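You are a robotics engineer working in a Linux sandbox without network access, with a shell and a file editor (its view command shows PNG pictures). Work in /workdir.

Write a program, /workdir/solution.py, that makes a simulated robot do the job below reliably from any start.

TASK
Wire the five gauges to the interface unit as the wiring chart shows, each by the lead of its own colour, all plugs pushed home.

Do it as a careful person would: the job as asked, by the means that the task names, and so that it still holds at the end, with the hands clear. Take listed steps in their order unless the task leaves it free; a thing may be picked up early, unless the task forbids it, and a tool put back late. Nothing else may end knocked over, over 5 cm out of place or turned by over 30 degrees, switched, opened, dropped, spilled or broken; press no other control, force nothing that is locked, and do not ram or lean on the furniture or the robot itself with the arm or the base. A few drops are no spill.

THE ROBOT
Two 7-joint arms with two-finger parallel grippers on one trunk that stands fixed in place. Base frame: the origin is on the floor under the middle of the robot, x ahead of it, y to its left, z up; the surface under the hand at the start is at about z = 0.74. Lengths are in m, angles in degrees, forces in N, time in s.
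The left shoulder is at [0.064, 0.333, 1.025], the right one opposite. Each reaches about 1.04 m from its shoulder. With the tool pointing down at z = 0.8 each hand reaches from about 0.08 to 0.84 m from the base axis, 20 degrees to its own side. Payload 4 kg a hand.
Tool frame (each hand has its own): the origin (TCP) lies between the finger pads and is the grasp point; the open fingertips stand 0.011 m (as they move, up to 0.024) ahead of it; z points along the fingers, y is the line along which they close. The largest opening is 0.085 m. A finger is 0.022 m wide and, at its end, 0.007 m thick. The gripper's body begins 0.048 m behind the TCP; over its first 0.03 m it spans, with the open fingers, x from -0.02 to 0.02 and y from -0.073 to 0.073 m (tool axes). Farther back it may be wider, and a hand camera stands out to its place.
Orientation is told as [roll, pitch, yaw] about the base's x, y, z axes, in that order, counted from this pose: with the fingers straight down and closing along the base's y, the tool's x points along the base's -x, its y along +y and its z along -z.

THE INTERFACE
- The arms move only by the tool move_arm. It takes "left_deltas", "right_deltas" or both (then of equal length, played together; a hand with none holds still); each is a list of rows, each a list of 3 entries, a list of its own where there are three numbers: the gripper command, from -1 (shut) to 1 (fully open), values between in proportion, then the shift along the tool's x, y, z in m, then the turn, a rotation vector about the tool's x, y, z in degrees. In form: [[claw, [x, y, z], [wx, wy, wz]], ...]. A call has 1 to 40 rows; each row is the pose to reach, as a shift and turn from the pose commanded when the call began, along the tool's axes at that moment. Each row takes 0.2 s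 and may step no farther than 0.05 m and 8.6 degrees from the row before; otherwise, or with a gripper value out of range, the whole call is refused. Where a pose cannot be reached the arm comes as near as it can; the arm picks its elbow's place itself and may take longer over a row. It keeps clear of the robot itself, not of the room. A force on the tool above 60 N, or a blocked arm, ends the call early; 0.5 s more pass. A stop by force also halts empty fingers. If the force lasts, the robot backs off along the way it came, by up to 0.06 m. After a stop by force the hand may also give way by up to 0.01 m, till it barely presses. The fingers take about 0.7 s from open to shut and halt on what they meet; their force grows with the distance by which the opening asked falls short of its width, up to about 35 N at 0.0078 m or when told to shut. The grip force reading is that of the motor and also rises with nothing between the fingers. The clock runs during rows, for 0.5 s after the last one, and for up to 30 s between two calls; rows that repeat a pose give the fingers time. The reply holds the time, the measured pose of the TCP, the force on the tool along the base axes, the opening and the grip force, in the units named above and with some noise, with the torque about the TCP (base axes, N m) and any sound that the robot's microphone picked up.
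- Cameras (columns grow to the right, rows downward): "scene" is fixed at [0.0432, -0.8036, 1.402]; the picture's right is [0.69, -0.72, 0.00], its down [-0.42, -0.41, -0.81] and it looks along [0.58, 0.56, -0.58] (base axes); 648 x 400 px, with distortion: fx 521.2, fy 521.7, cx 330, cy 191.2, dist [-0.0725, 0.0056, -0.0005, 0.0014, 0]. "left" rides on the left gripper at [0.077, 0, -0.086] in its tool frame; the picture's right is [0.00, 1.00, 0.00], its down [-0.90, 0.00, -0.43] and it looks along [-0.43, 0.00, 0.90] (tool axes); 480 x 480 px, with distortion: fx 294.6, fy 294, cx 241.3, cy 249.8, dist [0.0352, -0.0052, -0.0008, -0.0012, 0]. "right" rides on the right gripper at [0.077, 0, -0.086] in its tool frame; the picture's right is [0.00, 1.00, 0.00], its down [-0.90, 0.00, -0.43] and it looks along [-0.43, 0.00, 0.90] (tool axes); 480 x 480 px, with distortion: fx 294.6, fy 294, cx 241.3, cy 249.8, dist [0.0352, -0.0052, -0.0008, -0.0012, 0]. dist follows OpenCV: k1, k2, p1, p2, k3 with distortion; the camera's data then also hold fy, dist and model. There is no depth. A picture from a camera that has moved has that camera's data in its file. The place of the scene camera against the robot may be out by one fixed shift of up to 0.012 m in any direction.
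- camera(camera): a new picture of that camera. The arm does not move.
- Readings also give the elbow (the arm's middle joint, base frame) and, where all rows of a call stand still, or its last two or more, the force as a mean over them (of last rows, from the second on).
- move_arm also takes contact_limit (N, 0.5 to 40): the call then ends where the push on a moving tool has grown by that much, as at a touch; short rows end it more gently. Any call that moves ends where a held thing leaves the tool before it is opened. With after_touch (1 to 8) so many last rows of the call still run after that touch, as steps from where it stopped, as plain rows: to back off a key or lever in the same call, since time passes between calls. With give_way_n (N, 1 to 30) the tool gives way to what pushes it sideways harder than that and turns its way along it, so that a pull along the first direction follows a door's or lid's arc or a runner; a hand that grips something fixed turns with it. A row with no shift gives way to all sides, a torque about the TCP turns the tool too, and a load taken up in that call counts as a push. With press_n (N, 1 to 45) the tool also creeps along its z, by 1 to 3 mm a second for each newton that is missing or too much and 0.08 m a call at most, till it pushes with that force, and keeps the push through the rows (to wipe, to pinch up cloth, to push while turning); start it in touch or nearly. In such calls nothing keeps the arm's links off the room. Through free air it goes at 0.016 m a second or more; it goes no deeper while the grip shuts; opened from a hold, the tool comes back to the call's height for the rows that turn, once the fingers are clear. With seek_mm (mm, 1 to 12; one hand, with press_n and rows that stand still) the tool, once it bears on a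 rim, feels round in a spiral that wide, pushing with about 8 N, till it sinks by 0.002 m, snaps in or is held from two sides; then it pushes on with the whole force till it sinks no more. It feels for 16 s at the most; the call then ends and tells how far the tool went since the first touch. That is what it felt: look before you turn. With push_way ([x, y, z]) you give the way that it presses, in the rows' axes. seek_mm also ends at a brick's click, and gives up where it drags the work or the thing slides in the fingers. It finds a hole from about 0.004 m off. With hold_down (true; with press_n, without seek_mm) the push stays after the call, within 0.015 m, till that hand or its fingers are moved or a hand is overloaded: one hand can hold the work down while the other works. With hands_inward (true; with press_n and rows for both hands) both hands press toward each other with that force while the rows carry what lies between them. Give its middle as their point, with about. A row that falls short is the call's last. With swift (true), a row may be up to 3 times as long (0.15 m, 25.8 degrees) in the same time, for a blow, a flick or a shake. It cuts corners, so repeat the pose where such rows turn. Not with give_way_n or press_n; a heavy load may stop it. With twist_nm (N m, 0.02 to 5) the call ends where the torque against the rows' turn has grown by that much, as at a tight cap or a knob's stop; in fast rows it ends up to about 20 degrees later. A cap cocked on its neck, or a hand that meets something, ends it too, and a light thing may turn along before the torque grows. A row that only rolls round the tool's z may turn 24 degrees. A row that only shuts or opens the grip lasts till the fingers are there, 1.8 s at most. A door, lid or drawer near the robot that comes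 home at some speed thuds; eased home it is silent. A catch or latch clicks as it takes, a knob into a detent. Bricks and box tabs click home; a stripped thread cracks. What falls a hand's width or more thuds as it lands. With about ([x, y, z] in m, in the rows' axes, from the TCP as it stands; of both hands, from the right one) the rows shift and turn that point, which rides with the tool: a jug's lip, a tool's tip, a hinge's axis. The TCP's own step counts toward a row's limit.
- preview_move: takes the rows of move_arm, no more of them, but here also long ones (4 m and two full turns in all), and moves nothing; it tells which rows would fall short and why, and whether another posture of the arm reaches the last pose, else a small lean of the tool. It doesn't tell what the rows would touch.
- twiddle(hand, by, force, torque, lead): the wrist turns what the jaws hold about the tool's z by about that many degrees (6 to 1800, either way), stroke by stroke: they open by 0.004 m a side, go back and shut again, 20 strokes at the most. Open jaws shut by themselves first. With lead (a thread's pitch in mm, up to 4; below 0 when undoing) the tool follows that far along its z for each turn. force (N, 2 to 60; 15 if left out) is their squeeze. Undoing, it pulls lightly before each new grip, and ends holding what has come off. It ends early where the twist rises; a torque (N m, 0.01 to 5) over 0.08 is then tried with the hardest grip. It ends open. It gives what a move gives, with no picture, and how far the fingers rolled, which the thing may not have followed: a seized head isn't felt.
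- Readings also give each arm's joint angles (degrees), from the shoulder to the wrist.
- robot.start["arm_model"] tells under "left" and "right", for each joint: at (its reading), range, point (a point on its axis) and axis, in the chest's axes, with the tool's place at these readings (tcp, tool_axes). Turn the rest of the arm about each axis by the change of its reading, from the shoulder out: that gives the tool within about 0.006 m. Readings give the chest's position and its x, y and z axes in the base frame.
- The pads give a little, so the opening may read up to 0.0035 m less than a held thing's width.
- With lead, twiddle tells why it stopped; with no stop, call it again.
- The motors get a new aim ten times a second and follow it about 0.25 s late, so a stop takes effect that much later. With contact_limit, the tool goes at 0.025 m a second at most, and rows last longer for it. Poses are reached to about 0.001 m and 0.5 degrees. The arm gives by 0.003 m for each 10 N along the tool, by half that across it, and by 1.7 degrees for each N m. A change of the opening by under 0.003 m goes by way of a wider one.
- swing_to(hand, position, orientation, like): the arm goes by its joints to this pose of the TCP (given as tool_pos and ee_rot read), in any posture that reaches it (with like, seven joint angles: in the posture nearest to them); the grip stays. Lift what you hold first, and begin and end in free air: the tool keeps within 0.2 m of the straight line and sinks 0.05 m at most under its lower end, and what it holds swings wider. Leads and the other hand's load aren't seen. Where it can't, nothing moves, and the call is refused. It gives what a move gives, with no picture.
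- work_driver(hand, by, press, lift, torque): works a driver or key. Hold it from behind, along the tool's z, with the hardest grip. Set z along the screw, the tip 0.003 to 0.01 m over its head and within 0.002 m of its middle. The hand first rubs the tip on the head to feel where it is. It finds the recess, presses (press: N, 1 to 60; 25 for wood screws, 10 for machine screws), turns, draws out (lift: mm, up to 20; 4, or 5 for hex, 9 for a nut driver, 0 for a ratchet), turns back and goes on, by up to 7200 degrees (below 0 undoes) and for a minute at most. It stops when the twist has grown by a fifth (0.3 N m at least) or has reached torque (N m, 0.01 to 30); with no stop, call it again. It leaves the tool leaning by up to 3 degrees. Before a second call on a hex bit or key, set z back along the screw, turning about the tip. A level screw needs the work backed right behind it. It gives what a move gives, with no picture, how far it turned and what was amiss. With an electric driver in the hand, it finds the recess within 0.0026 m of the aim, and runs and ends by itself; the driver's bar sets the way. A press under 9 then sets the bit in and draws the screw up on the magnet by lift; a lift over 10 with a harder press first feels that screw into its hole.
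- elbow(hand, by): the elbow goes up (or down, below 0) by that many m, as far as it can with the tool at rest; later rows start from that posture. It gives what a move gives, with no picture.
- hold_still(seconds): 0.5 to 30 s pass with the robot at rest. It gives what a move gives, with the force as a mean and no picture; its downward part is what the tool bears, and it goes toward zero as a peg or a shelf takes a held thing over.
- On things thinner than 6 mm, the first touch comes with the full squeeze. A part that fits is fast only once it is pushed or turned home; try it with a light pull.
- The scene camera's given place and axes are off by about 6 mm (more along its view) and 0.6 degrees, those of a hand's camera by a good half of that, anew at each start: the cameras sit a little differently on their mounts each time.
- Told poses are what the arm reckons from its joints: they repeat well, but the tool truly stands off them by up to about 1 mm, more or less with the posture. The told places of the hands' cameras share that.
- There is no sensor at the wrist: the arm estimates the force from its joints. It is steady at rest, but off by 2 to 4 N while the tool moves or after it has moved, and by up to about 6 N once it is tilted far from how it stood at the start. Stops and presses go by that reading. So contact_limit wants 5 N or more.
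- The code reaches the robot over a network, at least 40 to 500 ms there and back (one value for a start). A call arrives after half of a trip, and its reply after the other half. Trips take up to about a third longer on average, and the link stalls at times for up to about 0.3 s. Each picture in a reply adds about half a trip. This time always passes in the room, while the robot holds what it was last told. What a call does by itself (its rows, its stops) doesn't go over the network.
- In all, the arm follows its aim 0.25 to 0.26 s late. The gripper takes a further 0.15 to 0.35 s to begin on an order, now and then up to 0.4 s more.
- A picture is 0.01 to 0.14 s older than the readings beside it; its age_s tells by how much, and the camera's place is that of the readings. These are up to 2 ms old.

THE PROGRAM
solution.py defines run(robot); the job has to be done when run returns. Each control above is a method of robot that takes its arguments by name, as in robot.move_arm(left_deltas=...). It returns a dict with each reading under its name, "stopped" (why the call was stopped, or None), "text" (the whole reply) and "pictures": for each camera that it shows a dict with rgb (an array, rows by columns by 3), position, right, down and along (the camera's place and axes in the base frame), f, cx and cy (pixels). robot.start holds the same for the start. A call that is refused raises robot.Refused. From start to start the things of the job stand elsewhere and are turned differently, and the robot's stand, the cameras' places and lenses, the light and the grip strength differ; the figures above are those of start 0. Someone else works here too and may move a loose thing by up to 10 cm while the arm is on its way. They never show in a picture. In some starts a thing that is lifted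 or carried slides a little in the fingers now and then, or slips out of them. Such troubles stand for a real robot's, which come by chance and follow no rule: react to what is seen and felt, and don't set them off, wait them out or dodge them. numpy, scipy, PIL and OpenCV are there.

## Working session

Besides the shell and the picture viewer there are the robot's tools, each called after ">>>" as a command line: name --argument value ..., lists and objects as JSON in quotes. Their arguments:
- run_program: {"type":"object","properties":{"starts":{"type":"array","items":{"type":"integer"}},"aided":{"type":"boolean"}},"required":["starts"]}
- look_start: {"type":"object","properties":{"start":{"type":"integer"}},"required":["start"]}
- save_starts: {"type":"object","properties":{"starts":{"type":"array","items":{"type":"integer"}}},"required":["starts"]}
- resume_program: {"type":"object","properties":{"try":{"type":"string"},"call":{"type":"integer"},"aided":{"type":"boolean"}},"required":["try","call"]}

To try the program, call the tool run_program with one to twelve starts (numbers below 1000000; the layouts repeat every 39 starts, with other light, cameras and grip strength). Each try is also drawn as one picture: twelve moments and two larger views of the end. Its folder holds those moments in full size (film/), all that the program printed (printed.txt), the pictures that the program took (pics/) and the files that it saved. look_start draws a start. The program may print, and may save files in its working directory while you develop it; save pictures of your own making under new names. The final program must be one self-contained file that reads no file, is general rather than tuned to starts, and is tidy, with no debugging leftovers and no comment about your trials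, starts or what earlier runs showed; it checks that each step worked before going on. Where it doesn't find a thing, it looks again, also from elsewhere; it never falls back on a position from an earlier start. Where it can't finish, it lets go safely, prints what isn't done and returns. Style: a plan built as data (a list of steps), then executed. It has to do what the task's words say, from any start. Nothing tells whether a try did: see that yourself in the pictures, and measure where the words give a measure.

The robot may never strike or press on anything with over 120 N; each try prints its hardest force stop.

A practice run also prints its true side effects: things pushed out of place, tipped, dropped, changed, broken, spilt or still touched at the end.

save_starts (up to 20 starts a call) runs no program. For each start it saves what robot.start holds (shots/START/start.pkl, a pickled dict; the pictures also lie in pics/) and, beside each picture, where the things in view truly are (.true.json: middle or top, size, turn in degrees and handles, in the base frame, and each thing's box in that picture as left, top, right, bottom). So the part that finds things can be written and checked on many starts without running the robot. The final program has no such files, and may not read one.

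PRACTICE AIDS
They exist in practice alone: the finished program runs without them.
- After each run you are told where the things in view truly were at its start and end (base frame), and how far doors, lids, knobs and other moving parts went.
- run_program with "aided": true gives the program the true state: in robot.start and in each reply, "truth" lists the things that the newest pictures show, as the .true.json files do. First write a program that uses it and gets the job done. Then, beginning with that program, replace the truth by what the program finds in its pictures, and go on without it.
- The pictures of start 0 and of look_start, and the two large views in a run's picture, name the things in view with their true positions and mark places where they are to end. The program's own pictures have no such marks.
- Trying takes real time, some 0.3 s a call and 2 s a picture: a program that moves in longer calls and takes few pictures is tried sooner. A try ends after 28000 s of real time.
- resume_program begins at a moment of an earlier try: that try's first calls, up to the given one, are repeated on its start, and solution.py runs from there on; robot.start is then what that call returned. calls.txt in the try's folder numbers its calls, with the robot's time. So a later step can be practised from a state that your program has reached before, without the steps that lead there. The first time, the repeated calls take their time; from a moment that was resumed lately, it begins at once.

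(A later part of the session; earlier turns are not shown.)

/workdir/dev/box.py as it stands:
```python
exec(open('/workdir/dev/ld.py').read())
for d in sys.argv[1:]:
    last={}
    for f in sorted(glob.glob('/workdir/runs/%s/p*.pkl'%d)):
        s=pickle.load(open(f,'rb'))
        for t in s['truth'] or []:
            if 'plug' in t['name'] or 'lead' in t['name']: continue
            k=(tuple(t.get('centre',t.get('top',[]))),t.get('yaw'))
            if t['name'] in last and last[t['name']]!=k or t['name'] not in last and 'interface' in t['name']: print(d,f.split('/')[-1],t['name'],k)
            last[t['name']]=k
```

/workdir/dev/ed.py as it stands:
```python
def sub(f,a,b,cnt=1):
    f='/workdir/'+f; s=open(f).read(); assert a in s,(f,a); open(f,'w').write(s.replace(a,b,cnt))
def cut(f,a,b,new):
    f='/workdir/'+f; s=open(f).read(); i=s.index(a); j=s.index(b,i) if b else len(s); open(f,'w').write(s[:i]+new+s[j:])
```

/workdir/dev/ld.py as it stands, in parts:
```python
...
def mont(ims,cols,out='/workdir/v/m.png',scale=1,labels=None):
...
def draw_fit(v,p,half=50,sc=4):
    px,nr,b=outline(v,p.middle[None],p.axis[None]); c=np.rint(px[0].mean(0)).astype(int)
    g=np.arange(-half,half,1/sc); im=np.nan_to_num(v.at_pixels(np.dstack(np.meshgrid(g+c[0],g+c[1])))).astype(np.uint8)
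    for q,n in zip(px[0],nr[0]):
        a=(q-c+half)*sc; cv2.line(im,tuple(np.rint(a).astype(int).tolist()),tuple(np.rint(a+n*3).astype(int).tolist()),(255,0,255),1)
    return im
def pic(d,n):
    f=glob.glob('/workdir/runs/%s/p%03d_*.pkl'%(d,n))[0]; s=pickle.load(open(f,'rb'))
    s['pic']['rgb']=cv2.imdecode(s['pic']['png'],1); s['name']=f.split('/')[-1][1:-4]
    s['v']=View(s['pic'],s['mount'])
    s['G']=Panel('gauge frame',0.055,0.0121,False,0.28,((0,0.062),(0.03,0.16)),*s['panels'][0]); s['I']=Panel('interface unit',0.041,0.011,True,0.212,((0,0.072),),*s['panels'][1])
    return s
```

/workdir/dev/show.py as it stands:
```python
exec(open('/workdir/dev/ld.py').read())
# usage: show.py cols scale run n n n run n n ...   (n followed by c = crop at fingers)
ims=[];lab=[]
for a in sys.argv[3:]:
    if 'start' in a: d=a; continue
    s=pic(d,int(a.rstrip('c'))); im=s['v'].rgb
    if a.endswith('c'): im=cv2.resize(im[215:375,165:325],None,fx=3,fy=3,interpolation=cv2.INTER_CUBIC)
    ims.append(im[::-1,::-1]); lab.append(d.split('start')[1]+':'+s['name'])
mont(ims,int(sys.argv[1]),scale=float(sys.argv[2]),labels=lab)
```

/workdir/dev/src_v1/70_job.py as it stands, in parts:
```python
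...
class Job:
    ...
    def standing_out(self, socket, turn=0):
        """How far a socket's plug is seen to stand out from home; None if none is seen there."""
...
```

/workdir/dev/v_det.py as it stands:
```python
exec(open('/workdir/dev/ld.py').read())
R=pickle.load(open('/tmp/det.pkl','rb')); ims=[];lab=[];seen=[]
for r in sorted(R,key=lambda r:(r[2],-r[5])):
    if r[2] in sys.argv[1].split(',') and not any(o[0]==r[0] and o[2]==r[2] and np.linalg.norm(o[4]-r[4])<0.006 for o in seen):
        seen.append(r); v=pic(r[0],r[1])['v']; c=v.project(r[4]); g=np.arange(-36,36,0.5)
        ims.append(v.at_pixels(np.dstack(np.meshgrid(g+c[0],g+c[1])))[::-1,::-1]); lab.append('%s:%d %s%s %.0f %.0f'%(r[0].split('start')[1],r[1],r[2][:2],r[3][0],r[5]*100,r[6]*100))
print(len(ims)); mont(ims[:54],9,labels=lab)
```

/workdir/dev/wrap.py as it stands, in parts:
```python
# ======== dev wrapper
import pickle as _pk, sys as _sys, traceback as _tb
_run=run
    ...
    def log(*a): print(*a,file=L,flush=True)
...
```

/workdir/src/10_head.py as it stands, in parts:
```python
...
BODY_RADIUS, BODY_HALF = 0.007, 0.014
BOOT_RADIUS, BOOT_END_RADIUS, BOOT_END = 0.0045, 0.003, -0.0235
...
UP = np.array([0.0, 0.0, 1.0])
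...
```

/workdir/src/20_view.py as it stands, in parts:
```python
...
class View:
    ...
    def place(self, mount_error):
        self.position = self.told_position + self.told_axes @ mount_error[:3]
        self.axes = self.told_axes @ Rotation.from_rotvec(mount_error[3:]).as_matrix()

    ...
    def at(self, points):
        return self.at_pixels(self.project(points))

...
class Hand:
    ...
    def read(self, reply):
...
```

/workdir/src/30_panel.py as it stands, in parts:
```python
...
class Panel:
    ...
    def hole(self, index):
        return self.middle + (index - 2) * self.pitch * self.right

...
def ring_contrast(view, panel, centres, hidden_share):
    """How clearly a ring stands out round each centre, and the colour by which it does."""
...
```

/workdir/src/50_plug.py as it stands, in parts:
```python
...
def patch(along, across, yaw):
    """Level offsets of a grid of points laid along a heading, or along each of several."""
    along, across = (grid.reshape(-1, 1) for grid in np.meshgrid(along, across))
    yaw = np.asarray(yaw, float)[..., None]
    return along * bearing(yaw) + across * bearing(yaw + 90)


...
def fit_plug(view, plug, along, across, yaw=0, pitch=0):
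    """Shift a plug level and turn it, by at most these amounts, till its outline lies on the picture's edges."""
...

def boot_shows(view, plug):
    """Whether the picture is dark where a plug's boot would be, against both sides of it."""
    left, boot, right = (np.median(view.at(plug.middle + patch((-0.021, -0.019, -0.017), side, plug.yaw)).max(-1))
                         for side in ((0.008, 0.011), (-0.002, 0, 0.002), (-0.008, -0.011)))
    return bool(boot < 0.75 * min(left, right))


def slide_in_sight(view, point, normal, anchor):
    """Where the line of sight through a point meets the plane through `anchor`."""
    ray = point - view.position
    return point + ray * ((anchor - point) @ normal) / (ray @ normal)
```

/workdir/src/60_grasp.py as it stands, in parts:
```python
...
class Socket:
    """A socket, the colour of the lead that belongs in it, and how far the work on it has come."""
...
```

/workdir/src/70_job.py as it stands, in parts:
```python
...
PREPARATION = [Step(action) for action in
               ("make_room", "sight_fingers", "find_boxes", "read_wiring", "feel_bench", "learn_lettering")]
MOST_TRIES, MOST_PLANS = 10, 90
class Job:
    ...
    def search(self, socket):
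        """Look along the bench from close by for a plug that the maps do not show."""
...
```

View /workdir/v/m.png

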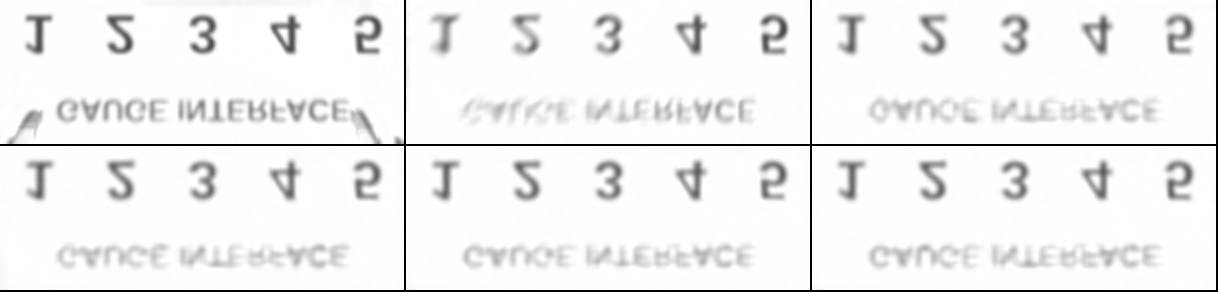

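>>> run_program --starts '[0,3,25,32]' --aided true

```text
start 0: the program crashed; ended at 3 s after 1 calls; force stops 0; side effects: none; picture: runs/013_start0/film.png
truly, at the start (base frame, m): yellow lead middle [0.468, -0.072, 0.743]; yellow plug middle [0.61, -0.059, 0.747], turned -96.0 degrees; yellow plug middle [0.602, -0.107, 0.747], turned -96.0 degrees; red lead middle [0.485, -0.115, 0.743]; red plug middle [0.615, -0.164, 0.747], turned -121.0 degrees; red plug middle [0.593, -0.209, 0.747], turned -120.0 degrees; white lead middle [0.482, -0.243, 0.743]; white plug middle [0.622, -0.259, 0.747], turned -107.0 degrees; white plug middle [0.607, -0.309, 0.747], turned -107.0 degrees; green lead middle [0.528, -0.339, 0.743]; green plug middle [0.668, -0.358, 0.747], turned -108.0 degrees; green plug middle [0.651, -0.408, 0.747], turned -108.0 degrees; blue lead middle [0.523, -0.541, 0.743]; blue plug middle [0.658, -0.503, 0.747], turned -85.0 degrees; blue plug middle [0.663, -0.555, 0.747], turned -85.0 degrees
truly, at the end (base frame, m): yellow lead middle [0.468, -0.072, 0.743]; yellow plug middle [0.61, -0.059, 0.747], turned -96.0 degrees; yellow plug middle [0.602, -0.107, 0.747], turned -96.0 degrees; red lead middle [0.485, -0.115, 0.743]; red plug middle [0.615, -0.164, 0.747], turned -121.0 degrees; red plug middle [0.593, -0.209, 0.747], turned -120.0 degrees; white lead middle [0.482, -0.243, 0.743]; white plug middle [0.622, -0.259, 0.747], turned -107.0 degrees; white plug middle [0.607, -0.309, 0.747], turned -107.0 degrees; green lead middle [0.528, -0.339, 0.743]; green plug middle [0.668, -0.358, 0.747], turned -108.0 degrees; green plug middle [0.651, -0.408, 0.747], turned -108.0 degrees; blue lead middle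 [0.523, -0.541, 0.743]; blue plug middle [0.658, -0.503, 0.747], turned -85.0 degrees; blue plug middle [0.663, -0.555, 0.747], turned -85.0 degrees
empt(step):
           ~~~~~~~~~~~~^^^^^^
  File "solution.py", line 917, in attempt
    getattr(self, step.action)(*step.subjects)
    ~~~~~~~~~~~~~~~~~~~~~~~~~~^^^^^^^^^^^^^^^^
  File "solution.py", line 939, in make_room
    self.idle_hand.move([0.33, 0.30, 1.10], tool_axes(20, 0))
    ~~~~~~~~~~~~~~~~~~~^^^^^^^^^^^^^^^^^^^^^^^^^^^^^^^^^^^^^^
  File "solution.py", line 218, in move
    if not self.travel([(position, self.aim_axes if axes is None else axes)], **options):
           ~~~~~~~~~~~^^^^^^^^^^^^^^^^^^^^^^^^^^^^^^^^^^^^^^^^^^^^^^^^^^^^^^^^^^^^^^^^^^
  File "solution.py", line 215, in travel
    return all(self.play(poses[k:k + 40], **options) for k in range(0, len(poses), 40))
  File "solution.py", line 215, in <genexpr>
    return all(self.play(poses[k:k + 40], **options) for k in range(0, len(poses), 40))
               ~~~~~~~~~^^^^^^^^^^^^^^^^^^^^^^^^^^^^
  File "solution.py", line 194, in play
    self.read(self.robot.move_arm(**{self.side + "_deltas": rows}, **options))
              ~~~~~~~~~~~~~~~~~~~^^^^^^^^^^^^^^^^^^^^^^^^^^^^^^^^^^^^^^^^^^^^
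  File "solution.py", line 1366, in call
    log('#%d %s t=%s'%(st['n'],who,r.get('time')),r['right_tool_pos'],r['right_ee_rot'],'F',r['right_wrist_force'],'o',r['right_opening'],(r['stopped'] or '')[:110],r.get('heard') or '','J',*np.rint(r['right_joint angles']).astype(int))
    ~~~^^^^^^^^^^^^^^^^^^^^^^^^^^^^^^^^^^^^^^^^^^^^^^^^^^^^^^^^^^^^^^^^^^^^^^^^^^^^^^^^^^^^^^^^^^^^^^^^^^^^^^^^^^^^^^^^^^^^^^^^^^^^^^^^^^^^^^^^^^^^^^^^^^^^^^^^^^^^^^^^^^^^^^^^^^^^^^^^^^^^^^^^^^^^^^^^^^^^^^^^^^^^^^^^^^^^^^^^^^^^^^^^^^^^^
  File "solution.py", line 1342, in log
    def log(*a): print(*a,file=L,flush=True)
                 ~~~~~^^^^^^^^^^^^^^^^^^^^^^
TypeError: run.<locals>.<lambda>() got an unexpected keyword argument 'file'

During handling of the above exception, another exception occurred:

Traceback (most recent call last):
  File "solution.py", line 1397, in run
    except Exception: log(_tb.format_exc()); builtins.print(_tb.format_exc()[-600:])
                      ~~~^^^^^^^^^^^^^^^^^^
  File "solution.py", line 1342, in log
    def log(*a): print(*a,file=L,flush=True)
                 ~~~~~^^^^^^^^^^^^^^^^^^^^^^
TypeError: run.<locals>.<lambda>() got an unexpected keyword argument 'file'

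start 3: the program crashed; ended at 3 s after 1 calls; force stops 0; side effects: none; picture: runs/013_start3/film.png
truly, at the start (base frame, m): yellow lead middle [0.365, -0.122, 0.742]; yellow plug middle [0.505, -0.139, 0.747], turned -107.0 degrees; yellow plug middle [0.491, -0.176, 0.747], turned -97.0 degrees; red lead middle [0.436, -0.176, 0.746]; red plug middle [0.578, -0.166, 0.747], turned -96.0 degrees; red plug middle [0.569, -0.219, 0.747], turned -98.0 degrees; white lead middle [0.456, -0.212, 0.743]; white plug middle [0.586, -0.267, 0.747], turned -123.0 degrees; white plug middle [0.557, -0.311, 0.747], turned -124.0 degrees; green lead middle [0.447, -0.416, 0.743]; green plug middle [0.587, -0.398, 0.747], turned -93.0 degrees; green plug middle [0.584, -0.45, 0.747], turned -93.0 degrees; blue lead middle [0.51, -0.649, 0.743]; blue plug middle [0.624, -0.566, 0.747], turned -65.0 degrees; blue plug middle [0.646, -0.613, 0.747], turned -65.0 degrees; white lamp module middle [0.629, 0.085, 0.75], turned 90.0 degrees
truly, at the end (base frame, m): yellow lead middle [0.365, -0.122, 0.742]; yellow plug middle [0.505, -0.139, 0.747], turned -107.0 degrees; yellow plug middle [0.491, -0.176, 0.747], turned -97.0 degrees; red lead middle [0.436, -0.176, 0.746]; red plug middle [0.578, -0.166, 0.747], turned -96.0 degrees; red plug middle [0.569, -0.219, 0.747], turned -98.0 degrees; white lead middle [0.456, -0.212, 0.743]; white plug middle [0.586, -0.267, 0.747], turned -123.0 degrees; white plug middle [0.557, -0.311, 0.747], turned -124.0 degrees; green lead middle [0.447, -0.416, 0.743]; green plug middle [0.587, -0.398, 0.747], turned -93.0 degrees; green plug middle [0.584, -0.45, 0.747], turned -93.0 degrees; blue lead middle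 [0.51, -0.649, 0.743]; blue plug middle [0.624, -0.566, 0.747], turned -65.0 degrees; blue plug middle [0.646, -0.613, 0.747], turned -65.0 degrees; interface unit middle [0.696, -0.429, 0.776], turned -90.0 degrees
empt(step):
           ~~~~~~~~~~~~^^^^^^
  File "solution.py", line 917, in attempt
    getattr(self, step.action)(*step.subjects)
    ~~~~~~~~~~~~~~~~~~~~~~~~~~^^^^^^^^^^^^^^^^
  File "solution.py", line 939, in make_room
    self.idle_hand.move([0.33, 0.30, 1.10], tool_axes(20, 0))
    ~~~~~~~~~~~~~~~~~~~^^^^^^^^^^^^^^^^^^^^^^^^^^^^^^^^^^^^^^
  File "solution.py", line 218, in move
    if not self.travel([(position, self.aim_axes if axes is None else axes)], **options):
           ~~~~~~~~~~~^^^^^^^^^^^^^^^^^^^^^^^^^^^^^^^^^^^^^^^^^^^^^^^^^^^^^^^^^^^^^^^^^^
  File "solution.py", line 215, in travel
    return all(self.play(poses[k:k + 40], **options) for k in range(0, len(poses), 40))
  File "solution.py", line 215, in <genexpr>
    return all(self.play(poses[k:k + 40], **options) for k in range(0, len(poses), 40))
               ~~~~~~~~~^^^^^^^^^^^^^^^^^^^^^^^^^^^^
  File "solution.py", line 194, in play
    self.read(self.robot.move_arm(**{self.side + "_deltas": rows}, **options))
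              ~~~~~~~~~~~~~~~~~~~^^^^^^^^^^^^^^^^^^^^^^^^^^^^^^^^^^^^^^^^^^^^
  File "solution.py", line 1366, in call
    log('#%d %s t=%s'%(st['n'],who,r.get('time')),r['right_tool_pos'],r['right_ee_rot'],'F',r['right_wrist_force'],'o',r['right_opening'],(r['stopped'] or '')[:110],r.get('heard') or '','J',*np.rint(r['right_joint angles']).astype(int))
    ~~~^^^^^^^^^^^^^^^^^^^^^^^^^^^^^^^^^^^^^^^^^^^^^^^^^^^^^^^^^^^^^^^^^^^^^^^^^^^^^^^^^^^^^^^^^^^^^^^^^^^^^^^^^^^^^^^^^^^^^^^^^^^^^^^^^^^^^^^^^^^^^^^^^^^^^^^^^^^^^^^^^^^^^^^^^^^^^^^^^^^^^^^^^^^^^^^^^^^^^^^^^^^^^^^^^^^^^^^^^^^^^^^^^^^^^
  File "solution.py", line 1342, in log
    def log(*a): print(*a,file=L,flush=True)
                 ~~~~~^^^^^^^^^^^^^^^^^^^^^^
TypeError: run.<locals>.<lambda>() got an unexpected keyword argument 'file'

During handling of the above exception, another exception occurred:

Traceback (most recent call last):
  File "solution.py", line 1397, in run
    except Exception: log(_tb.format_exc()); builtins.print(_tb.format_exc()[-600:])
                      ~~~^^^^^^^^^^^^^^^^^^
  File "solution.py", line 1342, in log
    def log(*a): print(*a,file=L,flush=True)
                 ~~~~~^^^^^^^^^^^^^^^^^^^^^^
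TypeError: run.<locals>.<lambda>() got an unexpected keyword argument 'file'

start 25: the program crashed; ended at 4 s after 1 calls; force stops 0; side effects: none; picture: runs/013_start25/film.png
truly, at the start (base frame, m): yellow lead middle [0.491, -0.259, 0.744]; yellow plug middle [0.61, -0.182, 0.747], turned -65.0 degrees; yellow plug middle [0.628, -0.229, 0.747], turned -63.0 degrees; red lead middle [0.482, -0.301, 0.743]; red plug middle [0.626, -0.28, 0.747], turned -85.0 degrees; red plug middle [0.616, -0.327, 0.747], turned -92.0 degrees; white lead middle [0.479, -0.347, 0.744]; white plug middle [0.611, -0.394, 0.747], turned -117.0 degrees; white plug middle [0.586, -0.44, 0.747], turned -120.0 degrees; green lead middle [0.528, -0.49, 0.743]; green plug middle [0.667, -0.45, 0.747], turned -95.0 degrees; green plug middle [0.662, -0.502, 0.747], turned -95.0 degrees; blue lead middle [0.519, -0.631, 0.743]; blue plug middle [0.639, -0.558, 0.747], turned -70.0 degrees; blue plug middle [0.657, -0.607, 0.747], turned -70.0 degrees; white lamp module middle [0.679, -0.015, 0.75], turned 90.0 degrees
truly, at the end (base frame, m): yellow lead middle [0.491, -0.259, 0.744]; yellow plug middle [0.61, -0.182, 0.747], turned -65.0 degrees; yellow plug middle [0.628, -0.229, 0.747], turned -63.0 degrees; red lead middle [0.482, -0.301, 0.743]; red plug middle [0.626, -0.28, 0.747], turned -85.0 degrees; red plug middle [0.616, -0.327, 0.747], turned -92.0 degrees; white lead middle [0.479, -0.347, 0.744]; white plug middle [0.611, -0.394, 0.747], turned -117.0 degrees; white plug middle [0.586, -0.44, 0.747], turned -120.0 degrees; green lead middle [0.528, -0.49, 0.743]; green plug middle [0.667, -0.45, 0.747], turned -95.0 degrees; green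 plug middle [0.662, -0.502, 0.747], turned -95.0 degrees; blue lead middle [0.519, -0.631, 0.743]; blue plug middle [0.639, -0.558, 0.747], turned -70.0 degrees; blue plug middle [0.657, -0.607, 0.747], turned -70.0 degrees; interface unit middle [0.756, -0.548, 0.776], turned -90.0 degrees
empt(step):
           ~~~~~~~~~~~~^^^^^^
  File "solution.py", line 917, in attempt
    getattr(self, step.action)(*step.subjects)
    ~~~~~~~~~~~~~~~~~~~~~~~~~~^^^^^^^^^^^^^^^^
  File "solution.py", line 939, in make_room
    self.idle_hand.move([0.33, 0.30, 1.10], tool_axes(20, 0))
    ~~~~~~~~~~~~~~~~~~~^^^^^^^^^^^^^^^^^^^^^^^^^^^^^^^^^^^^^^
  File "solution.py", line 218, in move
    if not self.travel([(position, self.aim_axes if axes is None else axes)], **options):
           ~~~~~~~~~~~^^^^^^^^^^^^^^^^^^^^^^^^^^^^^^^^^^^^^^^^^^^^^^^^^^^^^^^^^^^^^^^^^^
  File "solution.py", line 215, in travel
    return all(self.play(poses[k:k + 40], **options) for k in range(0, len(poses), 40))
  File "solution.py", line 215, in <genexpr>
    return all(self.play(poses[k:k + 40], **options) for k in range(0, len(poses), 40))
               ~~~~~~~~~^^^^^^^^^^^^^^^^^^^^^^^^^^^^
  File "solution.py", line 194, in play
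    self.read(self.robot.move_arm(**{self.side + "_deltas": rows}, **options))
              ~~~~~~~~~~~~~~~~~~~^^^^^^^^^^^^^^^^^^^^^^^^^^^^^^^^^^^^^^^^^^^^
  File "solution.py", line 1366, in call
    log('#%d %s t=%s'%(st['n'],who,r.get('time')),r['right_tool_pos'],r['right_ee_rot'],'F',r['right_wrist_force'],'o',r['right_opening'],(r['stopped'] or '')[:110],r.get('heard') or '','J',*np.rint(r['right_joint angles']).astype(int))
    ~~~^^^^^^^^^^^^^^^^^^^^^^^^^^^^^^^^^^^^^^^^^^^^^^^^^^^^^^^^^^^^^^^^^^^^^^^^^^^^^^^^^^^^^^^^^^^^^^^^^^^^^^^^^^^^^^^^^^^^^^^^^^^^^^^^^^^^^^^^^^^^^^^^^^^^^^^^^^^^^^^^^^^^^^^^^^^^^^^^^^^^^^^^^^^^^^^^^^^^^^^^^^^^^^^^^^^^^^^^^^^^^^^^^^^^^
  File "solution.py", line 1342, in log
    def log(*a): print(*a,file=L,flush=True)
                 ~~~~~^^^^^^^^^^^^^^^^^^^^^^
TypeError: run.<locals>.<lambda>() got an unexpected keyword argument 'file'

During handling of the above exception, another exception occurred:

Traceback (most recent call last):
  File "solution.py", line 1397, in run
    except Exception: log(_tb.format_exc()); builtins.print(_tb.format_exc()[-600:])
                      ~~~^^^^^^^^^^^^^^^^^^
  File "solution.py", line 1342, in log
    def log(*a): print(*a,file=L,flush=True)
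                 ~~~~~^^^^^^^^^^^^^^^^^^^^^^
TypeError: run.<locals>.<lambda>() got an unexpected keyword argument 'file'

start 32: the program crashed; ended at 3 s after 1 calls; force stops 0; side effects: none; picture: runs/013_start32/film.png
truly, at the start (base frame, m): yellow lead middle [0.404, -0.189, 0.743]; yellow plug middle [0.507, -0.093, 0.747], turned -58.0 degrees; yellow plug middle [0.535, -0.137, 0.747], turned -58.0 degrees; red lead middle [0.327, -0.306, 0.742]; red plug middle [0.467, -0.293, 0.747], turned -95.0 degrees; red plug middle [0.463, -0.344, 0.747], turned -95.0 degrees; white lead middle [0.4, -0.36, 0.743]; white plug middle [0.532, -0.343, 0.747], turned -82.0 degrees; white plug middle [0.54, -0.394, 0.747], turned -82.0 degrees; green lead middle [0.391, -0.442, 0.743]; green plug middle [0.531, -0.431, 0.747], turned -96.0 degrees; green plug middle [0.526, -0.482, 0.747], turned -96.0 degrees; blue lead middle [0.424, -0.532, 0.743]; blue plug middle [0.564, -0.517, 0.747], turned -94.0 degrees; blue plug middle [0.56, -0.569, 0.747], turned -94.0 degrees; white lamp module middle [0.579, 0.035, 0.75], turned 90.0 degrees
truly, at the end (base frame, m): yellow lead middle [0.404, -0.189, 0.743]; yellow plug middle [0.507, -0.093, 0.747], turned -58.0 degrees; yellow plug middle [0.535, -0.137, 0.747], turned -58.0 degrees; red lead middle [0.327, -0.306, 0.742]; red plug middle [0.467, -0.293, 0.747], turned -95.0 degrees; red plug middle [0.463, -0.344, 0.747], turned -95.0 degrees; white lead middle [0.4, -0.36, 0.743]; white plug middle [0.532, -0.343, 0.747], turned -82.0 degrees; white plug middle [0.54, -0.394, 0.747], turned -82.0 degrees; green lead middle [0.391, -0.442, 0.743]; green plug middle [0.531,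 -0.431, 0.747], turned -96.0 degrees; green plug middle [0.526, -0.482, 0.747], turned -96.0 degrees; blue lead middle [0.424, -0.532, 0.743]; blue plug middle [0.564, -0.517, 0.747], turned -94.0 degrees; blue plug middle [0.56, -0.569, 0.747], turned -94.0 degrees; interface unit middle [0.656, -0.498, 0.776], turned -90.0 degrees
empt(step):
           ~~~~~~~~~~~~^^^^^^
  File "solution.py", line 917, in attempt
    getattr(self, step.action)(*step.subjects)
    ~~~~~~~~~~~~~~~~~~~~~~~~~~^^^^^^^^^^^^^^^^
  File "solution.py", line 939, in make_room
    self.idle_hand.move([0.33, 0.30, 1.10], tool_axes(20, 0))
    ~~~~~~~~~~~~~~~~~~~^^^^^^^^^^^^^^^^^^^^^^^^^^^^^^^^^^^^^^
  File "solution.py", line 218, in move
    if not self.travel([(position, self.aim_axes if axes is None else axes)], **options):
           ~~~~~~~~~~~^^^^^^^^^^^^^^^^^^^^^^^^^^^^^^^^^^^^^^^^^^^^^^^^^^^^^^^^^^^^^^^^^^
  File "solution.py", line 215, in travel
    return all(self.play(poses[k:k + 40], **options) for k in range(0, len(poses), 40))
  File "solution.py", line 215, in <genexpr>
    return all(self.play(poses[k:k + 40], **options) for k in range(0, len(poses), 40))
               ~~~~~~~~~^^^^^^^^^^^^^^^^^^^^^^^^^^^^
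  File "solution.py", line 194, in play
    self.read(self.robot.move_arm(**{self.side + "_deltas": rows}, **options))
              ~~~~~~~~~~~~~~~~~~~^^^^^^^^^^^^^^^^^^^^^^^^^^^^^^^^^^^^^^^^^^^^
  File "solution.py", line 1366, in call
    log('#%d %s t=%s'%(st['n'],who,r.get('time')),r['right_tool_pos'],r['right_ee_rot'],'F',r['right_wrist_force'],'o',r['right_opening'],(r['stopped'] or '')[:110],r.get('heard') or '','J',*np.rint(r['right_joint angles']).astype(int))
    ~~~^^^^^^^^^^^^^^^^^^^^^^^^^^^^^^^^^^^^^^^^^^^^^^^^^^^^^^^^^^^^^^^^^^^^^^^^^^^^^^^^^^^^^^^^^^^^^^^^^^^^^^^^^^^^^^^^^^^^^^^^^^^^^^^^^^^^^^^^^^^^^^^^^^^^^^^^^^^^^^^^^^^^^^^^^^^^^^^^^^^^^^^^^^^^^^^^^^^^^^^^^^^^^^^^^^^^^^^^^^^^^^^^^^^^^
  File "solution.py", line 1342, in log
    def log(*a): print(*a,file=L,flush=True)
                 ~~~~~^^^^^^^^^^^^^^^^^^^^^^
TypeError: run.<locals>.<lambda>() got an unexpected keyword argument 'file'

During handling of the above exception, another exception occurred:

Traceback (most recent call last):
  File "solution.py", line 1397, in run
    except Exception: log(_tb.format_exc()); builtins.print(_tb.format_exc()[-600:])
                      ~~~^^^^^^^^^^^^^^^^^^
  File "solution.py", line 1342, in log
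    def log(*a): print(*a,file=L,flush=True)
                 ~~~~~^^^^^^^^^^^^^^^^^^^^^^
TypeError: run.<locals>.<lambda>() got an unexpected keyword argument 'file'
```

```bash
cd /workdir && sed -i 's/    def log(\*a): print(\*a,file=L,flush=True)/    def log(*a): _bi.print(*a,file=L,flush=True)/; s/^import pickle as _pk,/import builtins as _bi, pickle as _pk,/; s/builtins.print(_tb.format_exc()\[-600:\])/_bi.print(_tb.format_exc()[-200:])/' dev/wrap.py && grep -n "_bi" dev/wrap.py | cut -c1-120 && ./mk.sh
```

```text
4:import builtins as _bi, pickle as _pk, sys as _sys, traceback as _tb
9:    def log(*a): _bi.print(*a,file=L,flush=True)
64:    except Exception: log(_tb.format_exc()); _bi.print(_tb.format_exc()[-200:])
1398 solution.py
```

>>> run_program --starts '[0]' --aided true

```text
start 0: the program ran to its end; ended at 2222 s after 1296 calls; force stops 1, the hardest at 60 N; side effects: none; picture: runs/014_start0/film.png
truly, at the start (base frame, m): yellow lead middle [0.468, -0.072, 0.743]; yellow plug middle [0.61, -0.059, 0.747], turned -96.0 degrees; yellow plug middle [0.602, -0.107, 0.747], turned -96.0 degrees; red lead middle [0.485, -0.115, 0.743]; red plug middle [0.615, -0.164, 0.747], turned -121.0 degrees; red plug middle [0.593, -0.209, 0.747], turned -120.0 degrees; white lead middle [0.482, -0.243, 0.743]; white plug middle [0.622, -0.259, 0.747], turned -107.0 degrees; white plug middle [0.607, -0.309, 0.747], turned -107.0 degrees; green lead middle [0.528, -0.339, 0.743]; green plug middle [0.668, -0.358, 0.747], turned -108.0 degrees; green plug middle [0.651, -0.408, 0.747], turned -108.0 degrees; blue lead middle [0.523, -0.541, 0.743]; blue plug middle [0.658, -0.503, 0.747], turned -85.0 degrees; blue plug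 middle [0.663, -0.555, 0.747], turned -85.0 degrees
truly, at the end (base frame, m): yellow lead middle [0.587, -0.239, 0.763]; yellow plug middle [0.7, -0.227, 0.774], turned 89.0 degrees; yellow plug middle [0.698, -0.21, 0.748], turned -43.0 degrees; red lead middle [0.583, -0.2, 0.753]; red plug middle [0.699, -0.062, 0.774], turned -89.0 degrees; red plug middle [0.684, -0.333, 0.75], turned -158.0 degrees; white lead middle [0.57, -0.215, 0.75]; white plug middle [0.7, -0.282, 0.774], turned -90.0 degrees; white plug middle [0.579, -0.337, 0.747], turned -95.0 degrees; green lead middle [0.594, -0.218, 0.757]; green plug middle [0.7, -0.117, 0.774], turned -90.0 degrees; green plug middle [0.731, -0.332, 0.774], turned -137.0 degrees; blue lead middle [0.584, -0.302, 0.754]; blue plug middle [0.698, -0.172, 0.774], turned -89.0 degrees; blue plug middle [0.648, -0.374, 0.747], turned -17.0 degrees; white lamp module middle [0.679, 0.085, 0.75], turned 90.0 degrees
t 2222.2 pics 439 filled 5 snaps 13 pops 7 setbacks 37 Not done: rI Not done: gI Not done: bI Not done: yI Not done: wI
```

```bash
cd /workdir && cat > dev/story.py <<'E'
import re,sys,glob
# story.py RUN [first last] : one line per take
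for f in sorted(glob.glob('/workdir/runs/%s/log.txt'%sys.argv[1])):
    out=[f.split('/')[-2]]; 
    for l in open(f):
        l=l.rstrip()
        if l.startswith('=='): out.append(l[3:].replace('take ',''))
        elif re.match(r'#\d+ PIC \d+ map_closely',l): out[-1]+=' %s p%s'%(l.split()[0],l.split()[2])
        elif '> size_up' in l:
            m=re.search(r'y(\S+) w\S+ e\[(.*?)\] body(\d) rev(\d) c([\d.]+)',l); e=[int(float(x)) for x in m[2].split()]
            out[-1]+=' y%s c%.1f%s%s%s'%(m[1],float(m[5]),' e%s'%e if any(e) else '',' CABLE'*(m[3]=='0'),' REV'*(m[4]=='1'))
        elif '!!' in l: out[-1]+=' !'+' '.join(l.split()[2:]).replace('the ','')[:34]
        elif '> push' in l: out[-1]+=' ok' if 'True' in l else ' MISS'
        elif '> free_place' in l: out[-1]+=' aside'
        elif '> follow_panel' in l and float(l.split()[-1])>0.002: out[-1]+=' BOX%.0f'%(1e3*float(l.split()[-1]))
        elif l.startswith('#'):
            if 'pop' in l: out[-1]+=' POP%d(%s %s)'%(l.count('pop'),*l.split()[:2])
            elif 'thud' in l: out[-1]+=' THUD(%s %s)'%tuple(l.split()[:2])
            if 'stopped' in l and 'feel_bench' not in l: out[-1]+=' stop(%s %s)'%tuple(l.split()[:2])
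        elif 'Traceback' in l: out[-1]+=' CRASH'
    if len(sys.argv)>3: out=out[int(sys.argv[2]):int(sys.argv[3])]
    s=''
    for o in out:
        m=re.fullmatch(r'(\w\w) #\d+ p\d+ y\S+ c(\S+)( e\[.*\])? ok',o)
        s+=(' '+m[1]+('(%s)'%m[2] if float(m[2])>0.5 else '')) if m else '\n  '+o+' |'
    print(s.strip())
E
python3 dev/story.py 014_start0 0 18; grep "> inspect" runs/014_start0/log.txt | sed -n 11,20p | cut -c1-170; grep "> plan" runs/014_start0/log.txt | head -3
```

```text
014_start0 | gG gI rI wI bG wG yG bI yI(1.6) rG(1.2)
  yI #367 p122 y78 c2.8 CABLE REV !plug has to be laid down and taken aside POP1(#373 set_aside) |
  yI #392 p130 y-30 c1.7 e[-45, -40] stop(#398 close_on) stop(#399 close_on) !fingers closed on nothing |
  yG #418 p139 y-73 c4.3 CABLE !plug has to be laid down and taken aside BOX37 |
  yI #445 p148 y-12 c3.6 e[-50, -10] stop(#451 close_on) stop(#452 close_on) stop(#455 close_on) !stopped in row 6 (right hand): hel |
  yI #473 p157 y-12 c3.1 e[-45, -5] stop(#479 close_on) POP1(#485 carry) !plug was lost or caught on way aside BOX25 |
  yG #507 p168 y63 c3.4 e[-45, 20] stop(#514 close_on) !plug has to be laid down and taken aside stop(#519 set_aside) BOX74 |
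  yG #539 p178 y-47 c0.7 e[-15, 0] POP1(#550 close_on) MISS MISS MISS ok |
  > inspect ([], array([ 0.7122, -0.4494,  0.7735]), -0.3, 5, 0)
  > inspect ([(gG, -1.0), (bG, 0.1)], array([ 0.7129, -0.1734,  0.7734]), -0.4, 5, 0)
  > inspect ([], array([ 0.7125, -0.4493,  0.7735]), -0.3, 6, 0)
  > inspect ([(gG, -0.4), (bG, 0.5), (wG, -2.2)], array([ 0.7129, -0.1734,  0.7734]), -0.4, 6, 0)
  > inspect ([], array([ 0.7115, -0.4493,  0.7735]), -0.3, 7, 0)
  > inspect ([(gG, -0.9), (bG, 0.1), (yG, -2.3), (wG, -2.3)], array([ 0.7129, -0.1734,  0.7734]), -0.4, 7, 0)
  > inspect ([], array([ 0.712 , -0.4495,  0.7735]), -0.3, 8, 0)
  > inspect ([(gG, -0.8), (bG, 0.2), (yG, -2.0), (wG, -2.3)], array([ 0.7129, -0.1734,  0.7734]), -0.4, 8, 0)
  > inspect ([], array([ 0.7122, -0.4492,  0.7735]), -0.3, 9, 0)
  > inspect ([(gG, -0.6), (bG, 0.4), (yG, -1.1), (wG, -2.0)], array([ 0.7129, -0.1734,  0.7734]), -0.4, 9, 0)
  > plan []
  > plan [gG, gI, wI, rI, wG, yG, rG, bG, bI, yI]
  > plan [rI, wI, wG, yG, bG, bI, yI, rG]
```

```bash
cd /workdir && cat > dev/t_insp.py <<'E'
exec(open('/workdir/dev/ld.py').read())
CH={0:['red','green','blue','yellow','white'],1:['green','red','white','blue','yellow']}
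R=[]
for d in sorted(glob.glob('/workdir/runs/%s'%sys.argv[1])):
  for f in sorted(glob.glob(d+'/p*_face.pkl'))[:int(sys.argv[2])]:
    s=pic(f.split('/')[-2],int(f.split('/')[-1][1:4])); v=s['v']
    k=int(abs(v.position[1]-s['I'].middle[1])<abs(v.position[1]-s['G'].middle[1])); P=(s['G'],s['I'])[k]
    for i,c in enumerate(CH[k]):
        goal=Socket(c,P,i).goal
        T=[t for t in s['truth'] if t['name']==c+' plug' and np.linalg.norm(t['centre']-goal.middle)<0.01]
        plug=fit_plug(v,replace(goal,middle=goal.middle-0.003*goal.axis),0.005,0.002,yaw=6)
        l,b,r=(np.median(v.at(plug.middle+patch((-0.021,-0.019,-0.017),side,plug.yaw)).max(-1)) for side in ((0.008,0.011),(-0.002,0,0.002),(-0.008,-0.011)))
        off=np.arange(-0.002,0.0021,0.001); ce=(P.hole(i)+off[:,None,None]*P.right+off[:,None]*UP).reshape(-1,3)
        R.append((k,bool(T),c,plug.score,b/min(l,r),ring_contrast(v,P,ce,0.25)[0].max(),ring_contrast(v,P,ce,0.0)[0].max(),1e3*(goal.middle-plug.middle)@goal.axis,s['name']))
for k in (0,1):
  for t in (False,True):
    for c in (CH[k] if t else [None]):
      x=np.array([r[3:8] for r in R if r[:2]==(k,t) and c in (None,r[2])])
      if len(x): print(k,t,c,len(x),*['%s %.2f..%.2f'%(n,a,b) for n,a,b in zip(('score','boot','ring25','ring0','out'),x.min(0),x.max(0))])
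E
python3 dev/t_insp.py 014_start0 23; ls runs/014_start0/*face* | sed -n 18,23p; python3 dev/show.py 3 0.9 014_start0 104 105 106
```

```text
0 False None 29 score 0.15..0.20 boot 0.99..1.15 ring25 42.70..174.14 ring0 39.84..169.29 out -1.10..0.47
0 True red 1 score 0.51..0.51 boot 0.56..0.56 ring25 0.00..0.00 ring0 0.00..0.00 out 0.05..0.05
0 True green 10 score 0.47..0.49 boot 0.68..0.74 ring25 2.96..8.45 ring0 0.00..0.00 out -1.09..-0.37
0 True blue 6 score 0.47..0.49 boot 0.60..0.62 ring25 3.70..8.54 ring0 0.00..0.00 out 0.05..0.46
0 True yellow 4 score 0.52..0.56 boot 0.65..0.67 ring25 2.91..6.76 ring0 0.00..0.00 out -2.33..-1.06
0 True white 5 score 0.48..0.53 boot 0.57..0.61 ring25 -20.37..0.00 ring0 -55.35..0.00 out -2.33..-2.00
1 False None 31 score 0.19..0.20 boot 0.98..1.08 ring25 141.01..192.48 ring0 135.95..184.10 out -2.63..-0.06
1 True green 9 score 0.48..0.52 boot 0.55..0.59 ring25 48.79..63.16 ring0 8.55..14.92 out -0.86..0.37
1 True red 8 score 0.52..0.54 boot 0.70..0.74 ring25 65.40..75.72 ring0 9.24..17.94 out -1.29..0.14
1 True white 7 score 0.64..0.66 boot 0.73..0.81 ring25 112.33..135.38 ring0 -30.95..0.00 out -1.19..0.14
1 True blue 3 score 0.50..0.51 boot 0.64..0.71 ring25 79.29..85.31 ring0 18.71..21.25 out -2.84..-0.95
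1 True yellow 2 score 0.59..0.62 boot 0.63..0.63 ring25 104.96..111.28 ring0 10.17..12.54 out -0.67..-0.56
runs/014_start0/p093_face.pkl
runs/014_start0/p094_face.pkl
runs/014_start0/p104_face.pkl
runs/014_start0/p105_face.pkl
runs/014_start0/p115_face.pkl
runs/014_start0/p116_face.pkl
```

View /workdir/v/m.png

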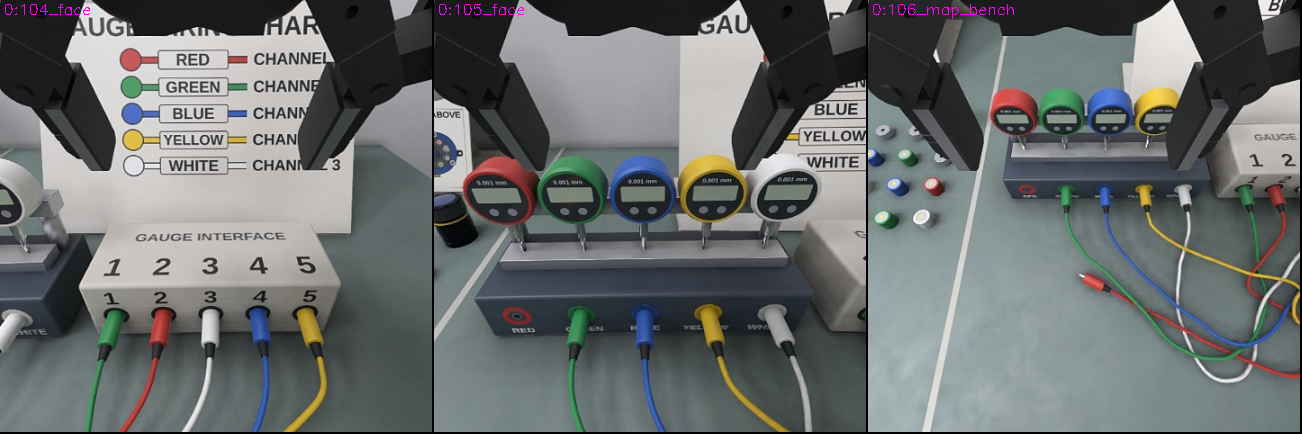

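```bash
cd /workdir && python3 - <<'E'
exec(open('/workdir/dev/ed.py').read())
cut('src/50_plug.py','def boot_shows','def slide_in_sight','''def standing_out(view, plug):
    """By how much the end of a plug's body, where the dark boot begins, is seen behind its expected place."""
    shifts = np.arange(-0.004, 0.004, 0.0001)
    seam = plug.middle - BODY_HALF * plug.axis + BOOT_RADIUS * UP + patch(0, (-0.001, 0, 0.001), plug.yaw)
    light = np.nan_to_num(view.at(seam - shifts[:, None, None] * plug.axis)).max(-1).mean(1)
    return shifts[ndimage.gaussian_filter1d(np.log(light + 5), 6, order=1).argmin()]


''')
s=open('dev/t_insp.py').read()
s=s.replace("plug.score,b/min(l,r)","plug.score,1e3*((goal.middle-plug.middle)@goal.axis+standing_out(v,plug))").replace("'boot'","'seam'")
open('dev/t_insp.py','w').write(s)
E
python3 dev/t_insp.py 014_start0 23 | cut -d' ' -f1-8,13-; python3 - <<'E'
exec(open('/workdir/dev/ld.py').read())
CH={0:['red','green','blue','yellow','white'],1:['green','red','white','blue','yellow']}
ims=[]
for n,k in ((115,1),(116,0)):
    s=pic('014_start0',n); P=(s['G'],s['I'])[k]
    for i,c in enumerate(CH[k]): ims.append(draw_fit(s['v'],Socket(c,P,i).goal,30,4)[::-1,::-1])
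mont(ims,5)
E
```

```text
0 False None 29 score 0.15..0.20 seam -4.26..4.37 out -1.10..0.47
0 True red 1 score 0.51..0.51 seam -0.25..-0.25 out 0.05..0.05
0 True green 10 score 0.47..0.49 seam -2.37..-0.96 out -1.09..-0.37
0 True blue 6 score 0.47..0.49 seam -0.65..0.06 out 0.05..0.46
0 True yellow 4 score 0.52..0.56 seam -1.83..-1.36 out -2.33..-1.06
0 True white 5 score 0.48..0.53 seam -2.03..-1.60 out -2.33..-2.00
1 False None 31 score 0.19..0.20 seam 1.27..3.33 out -2.63..-0.06
1 True green 9 score 0.48..0.52 seam -2.06..-0.23 out -0.86..0.37
1 True red 8 score 0.52..0.54 seam -1.46..-0.16 out -1.29..0.14
1 True white 7 score 0.64..0.66 seam -1.09..0.04 out -1.19..0.14
1 True blue 3 score 0.50..0.51 seam -2.34..-1.15 out -2.84..-0.95
1 True yellow 2 score 0.59..0.62 seam -0.57..-0.56 out -0.67..-0.56
```

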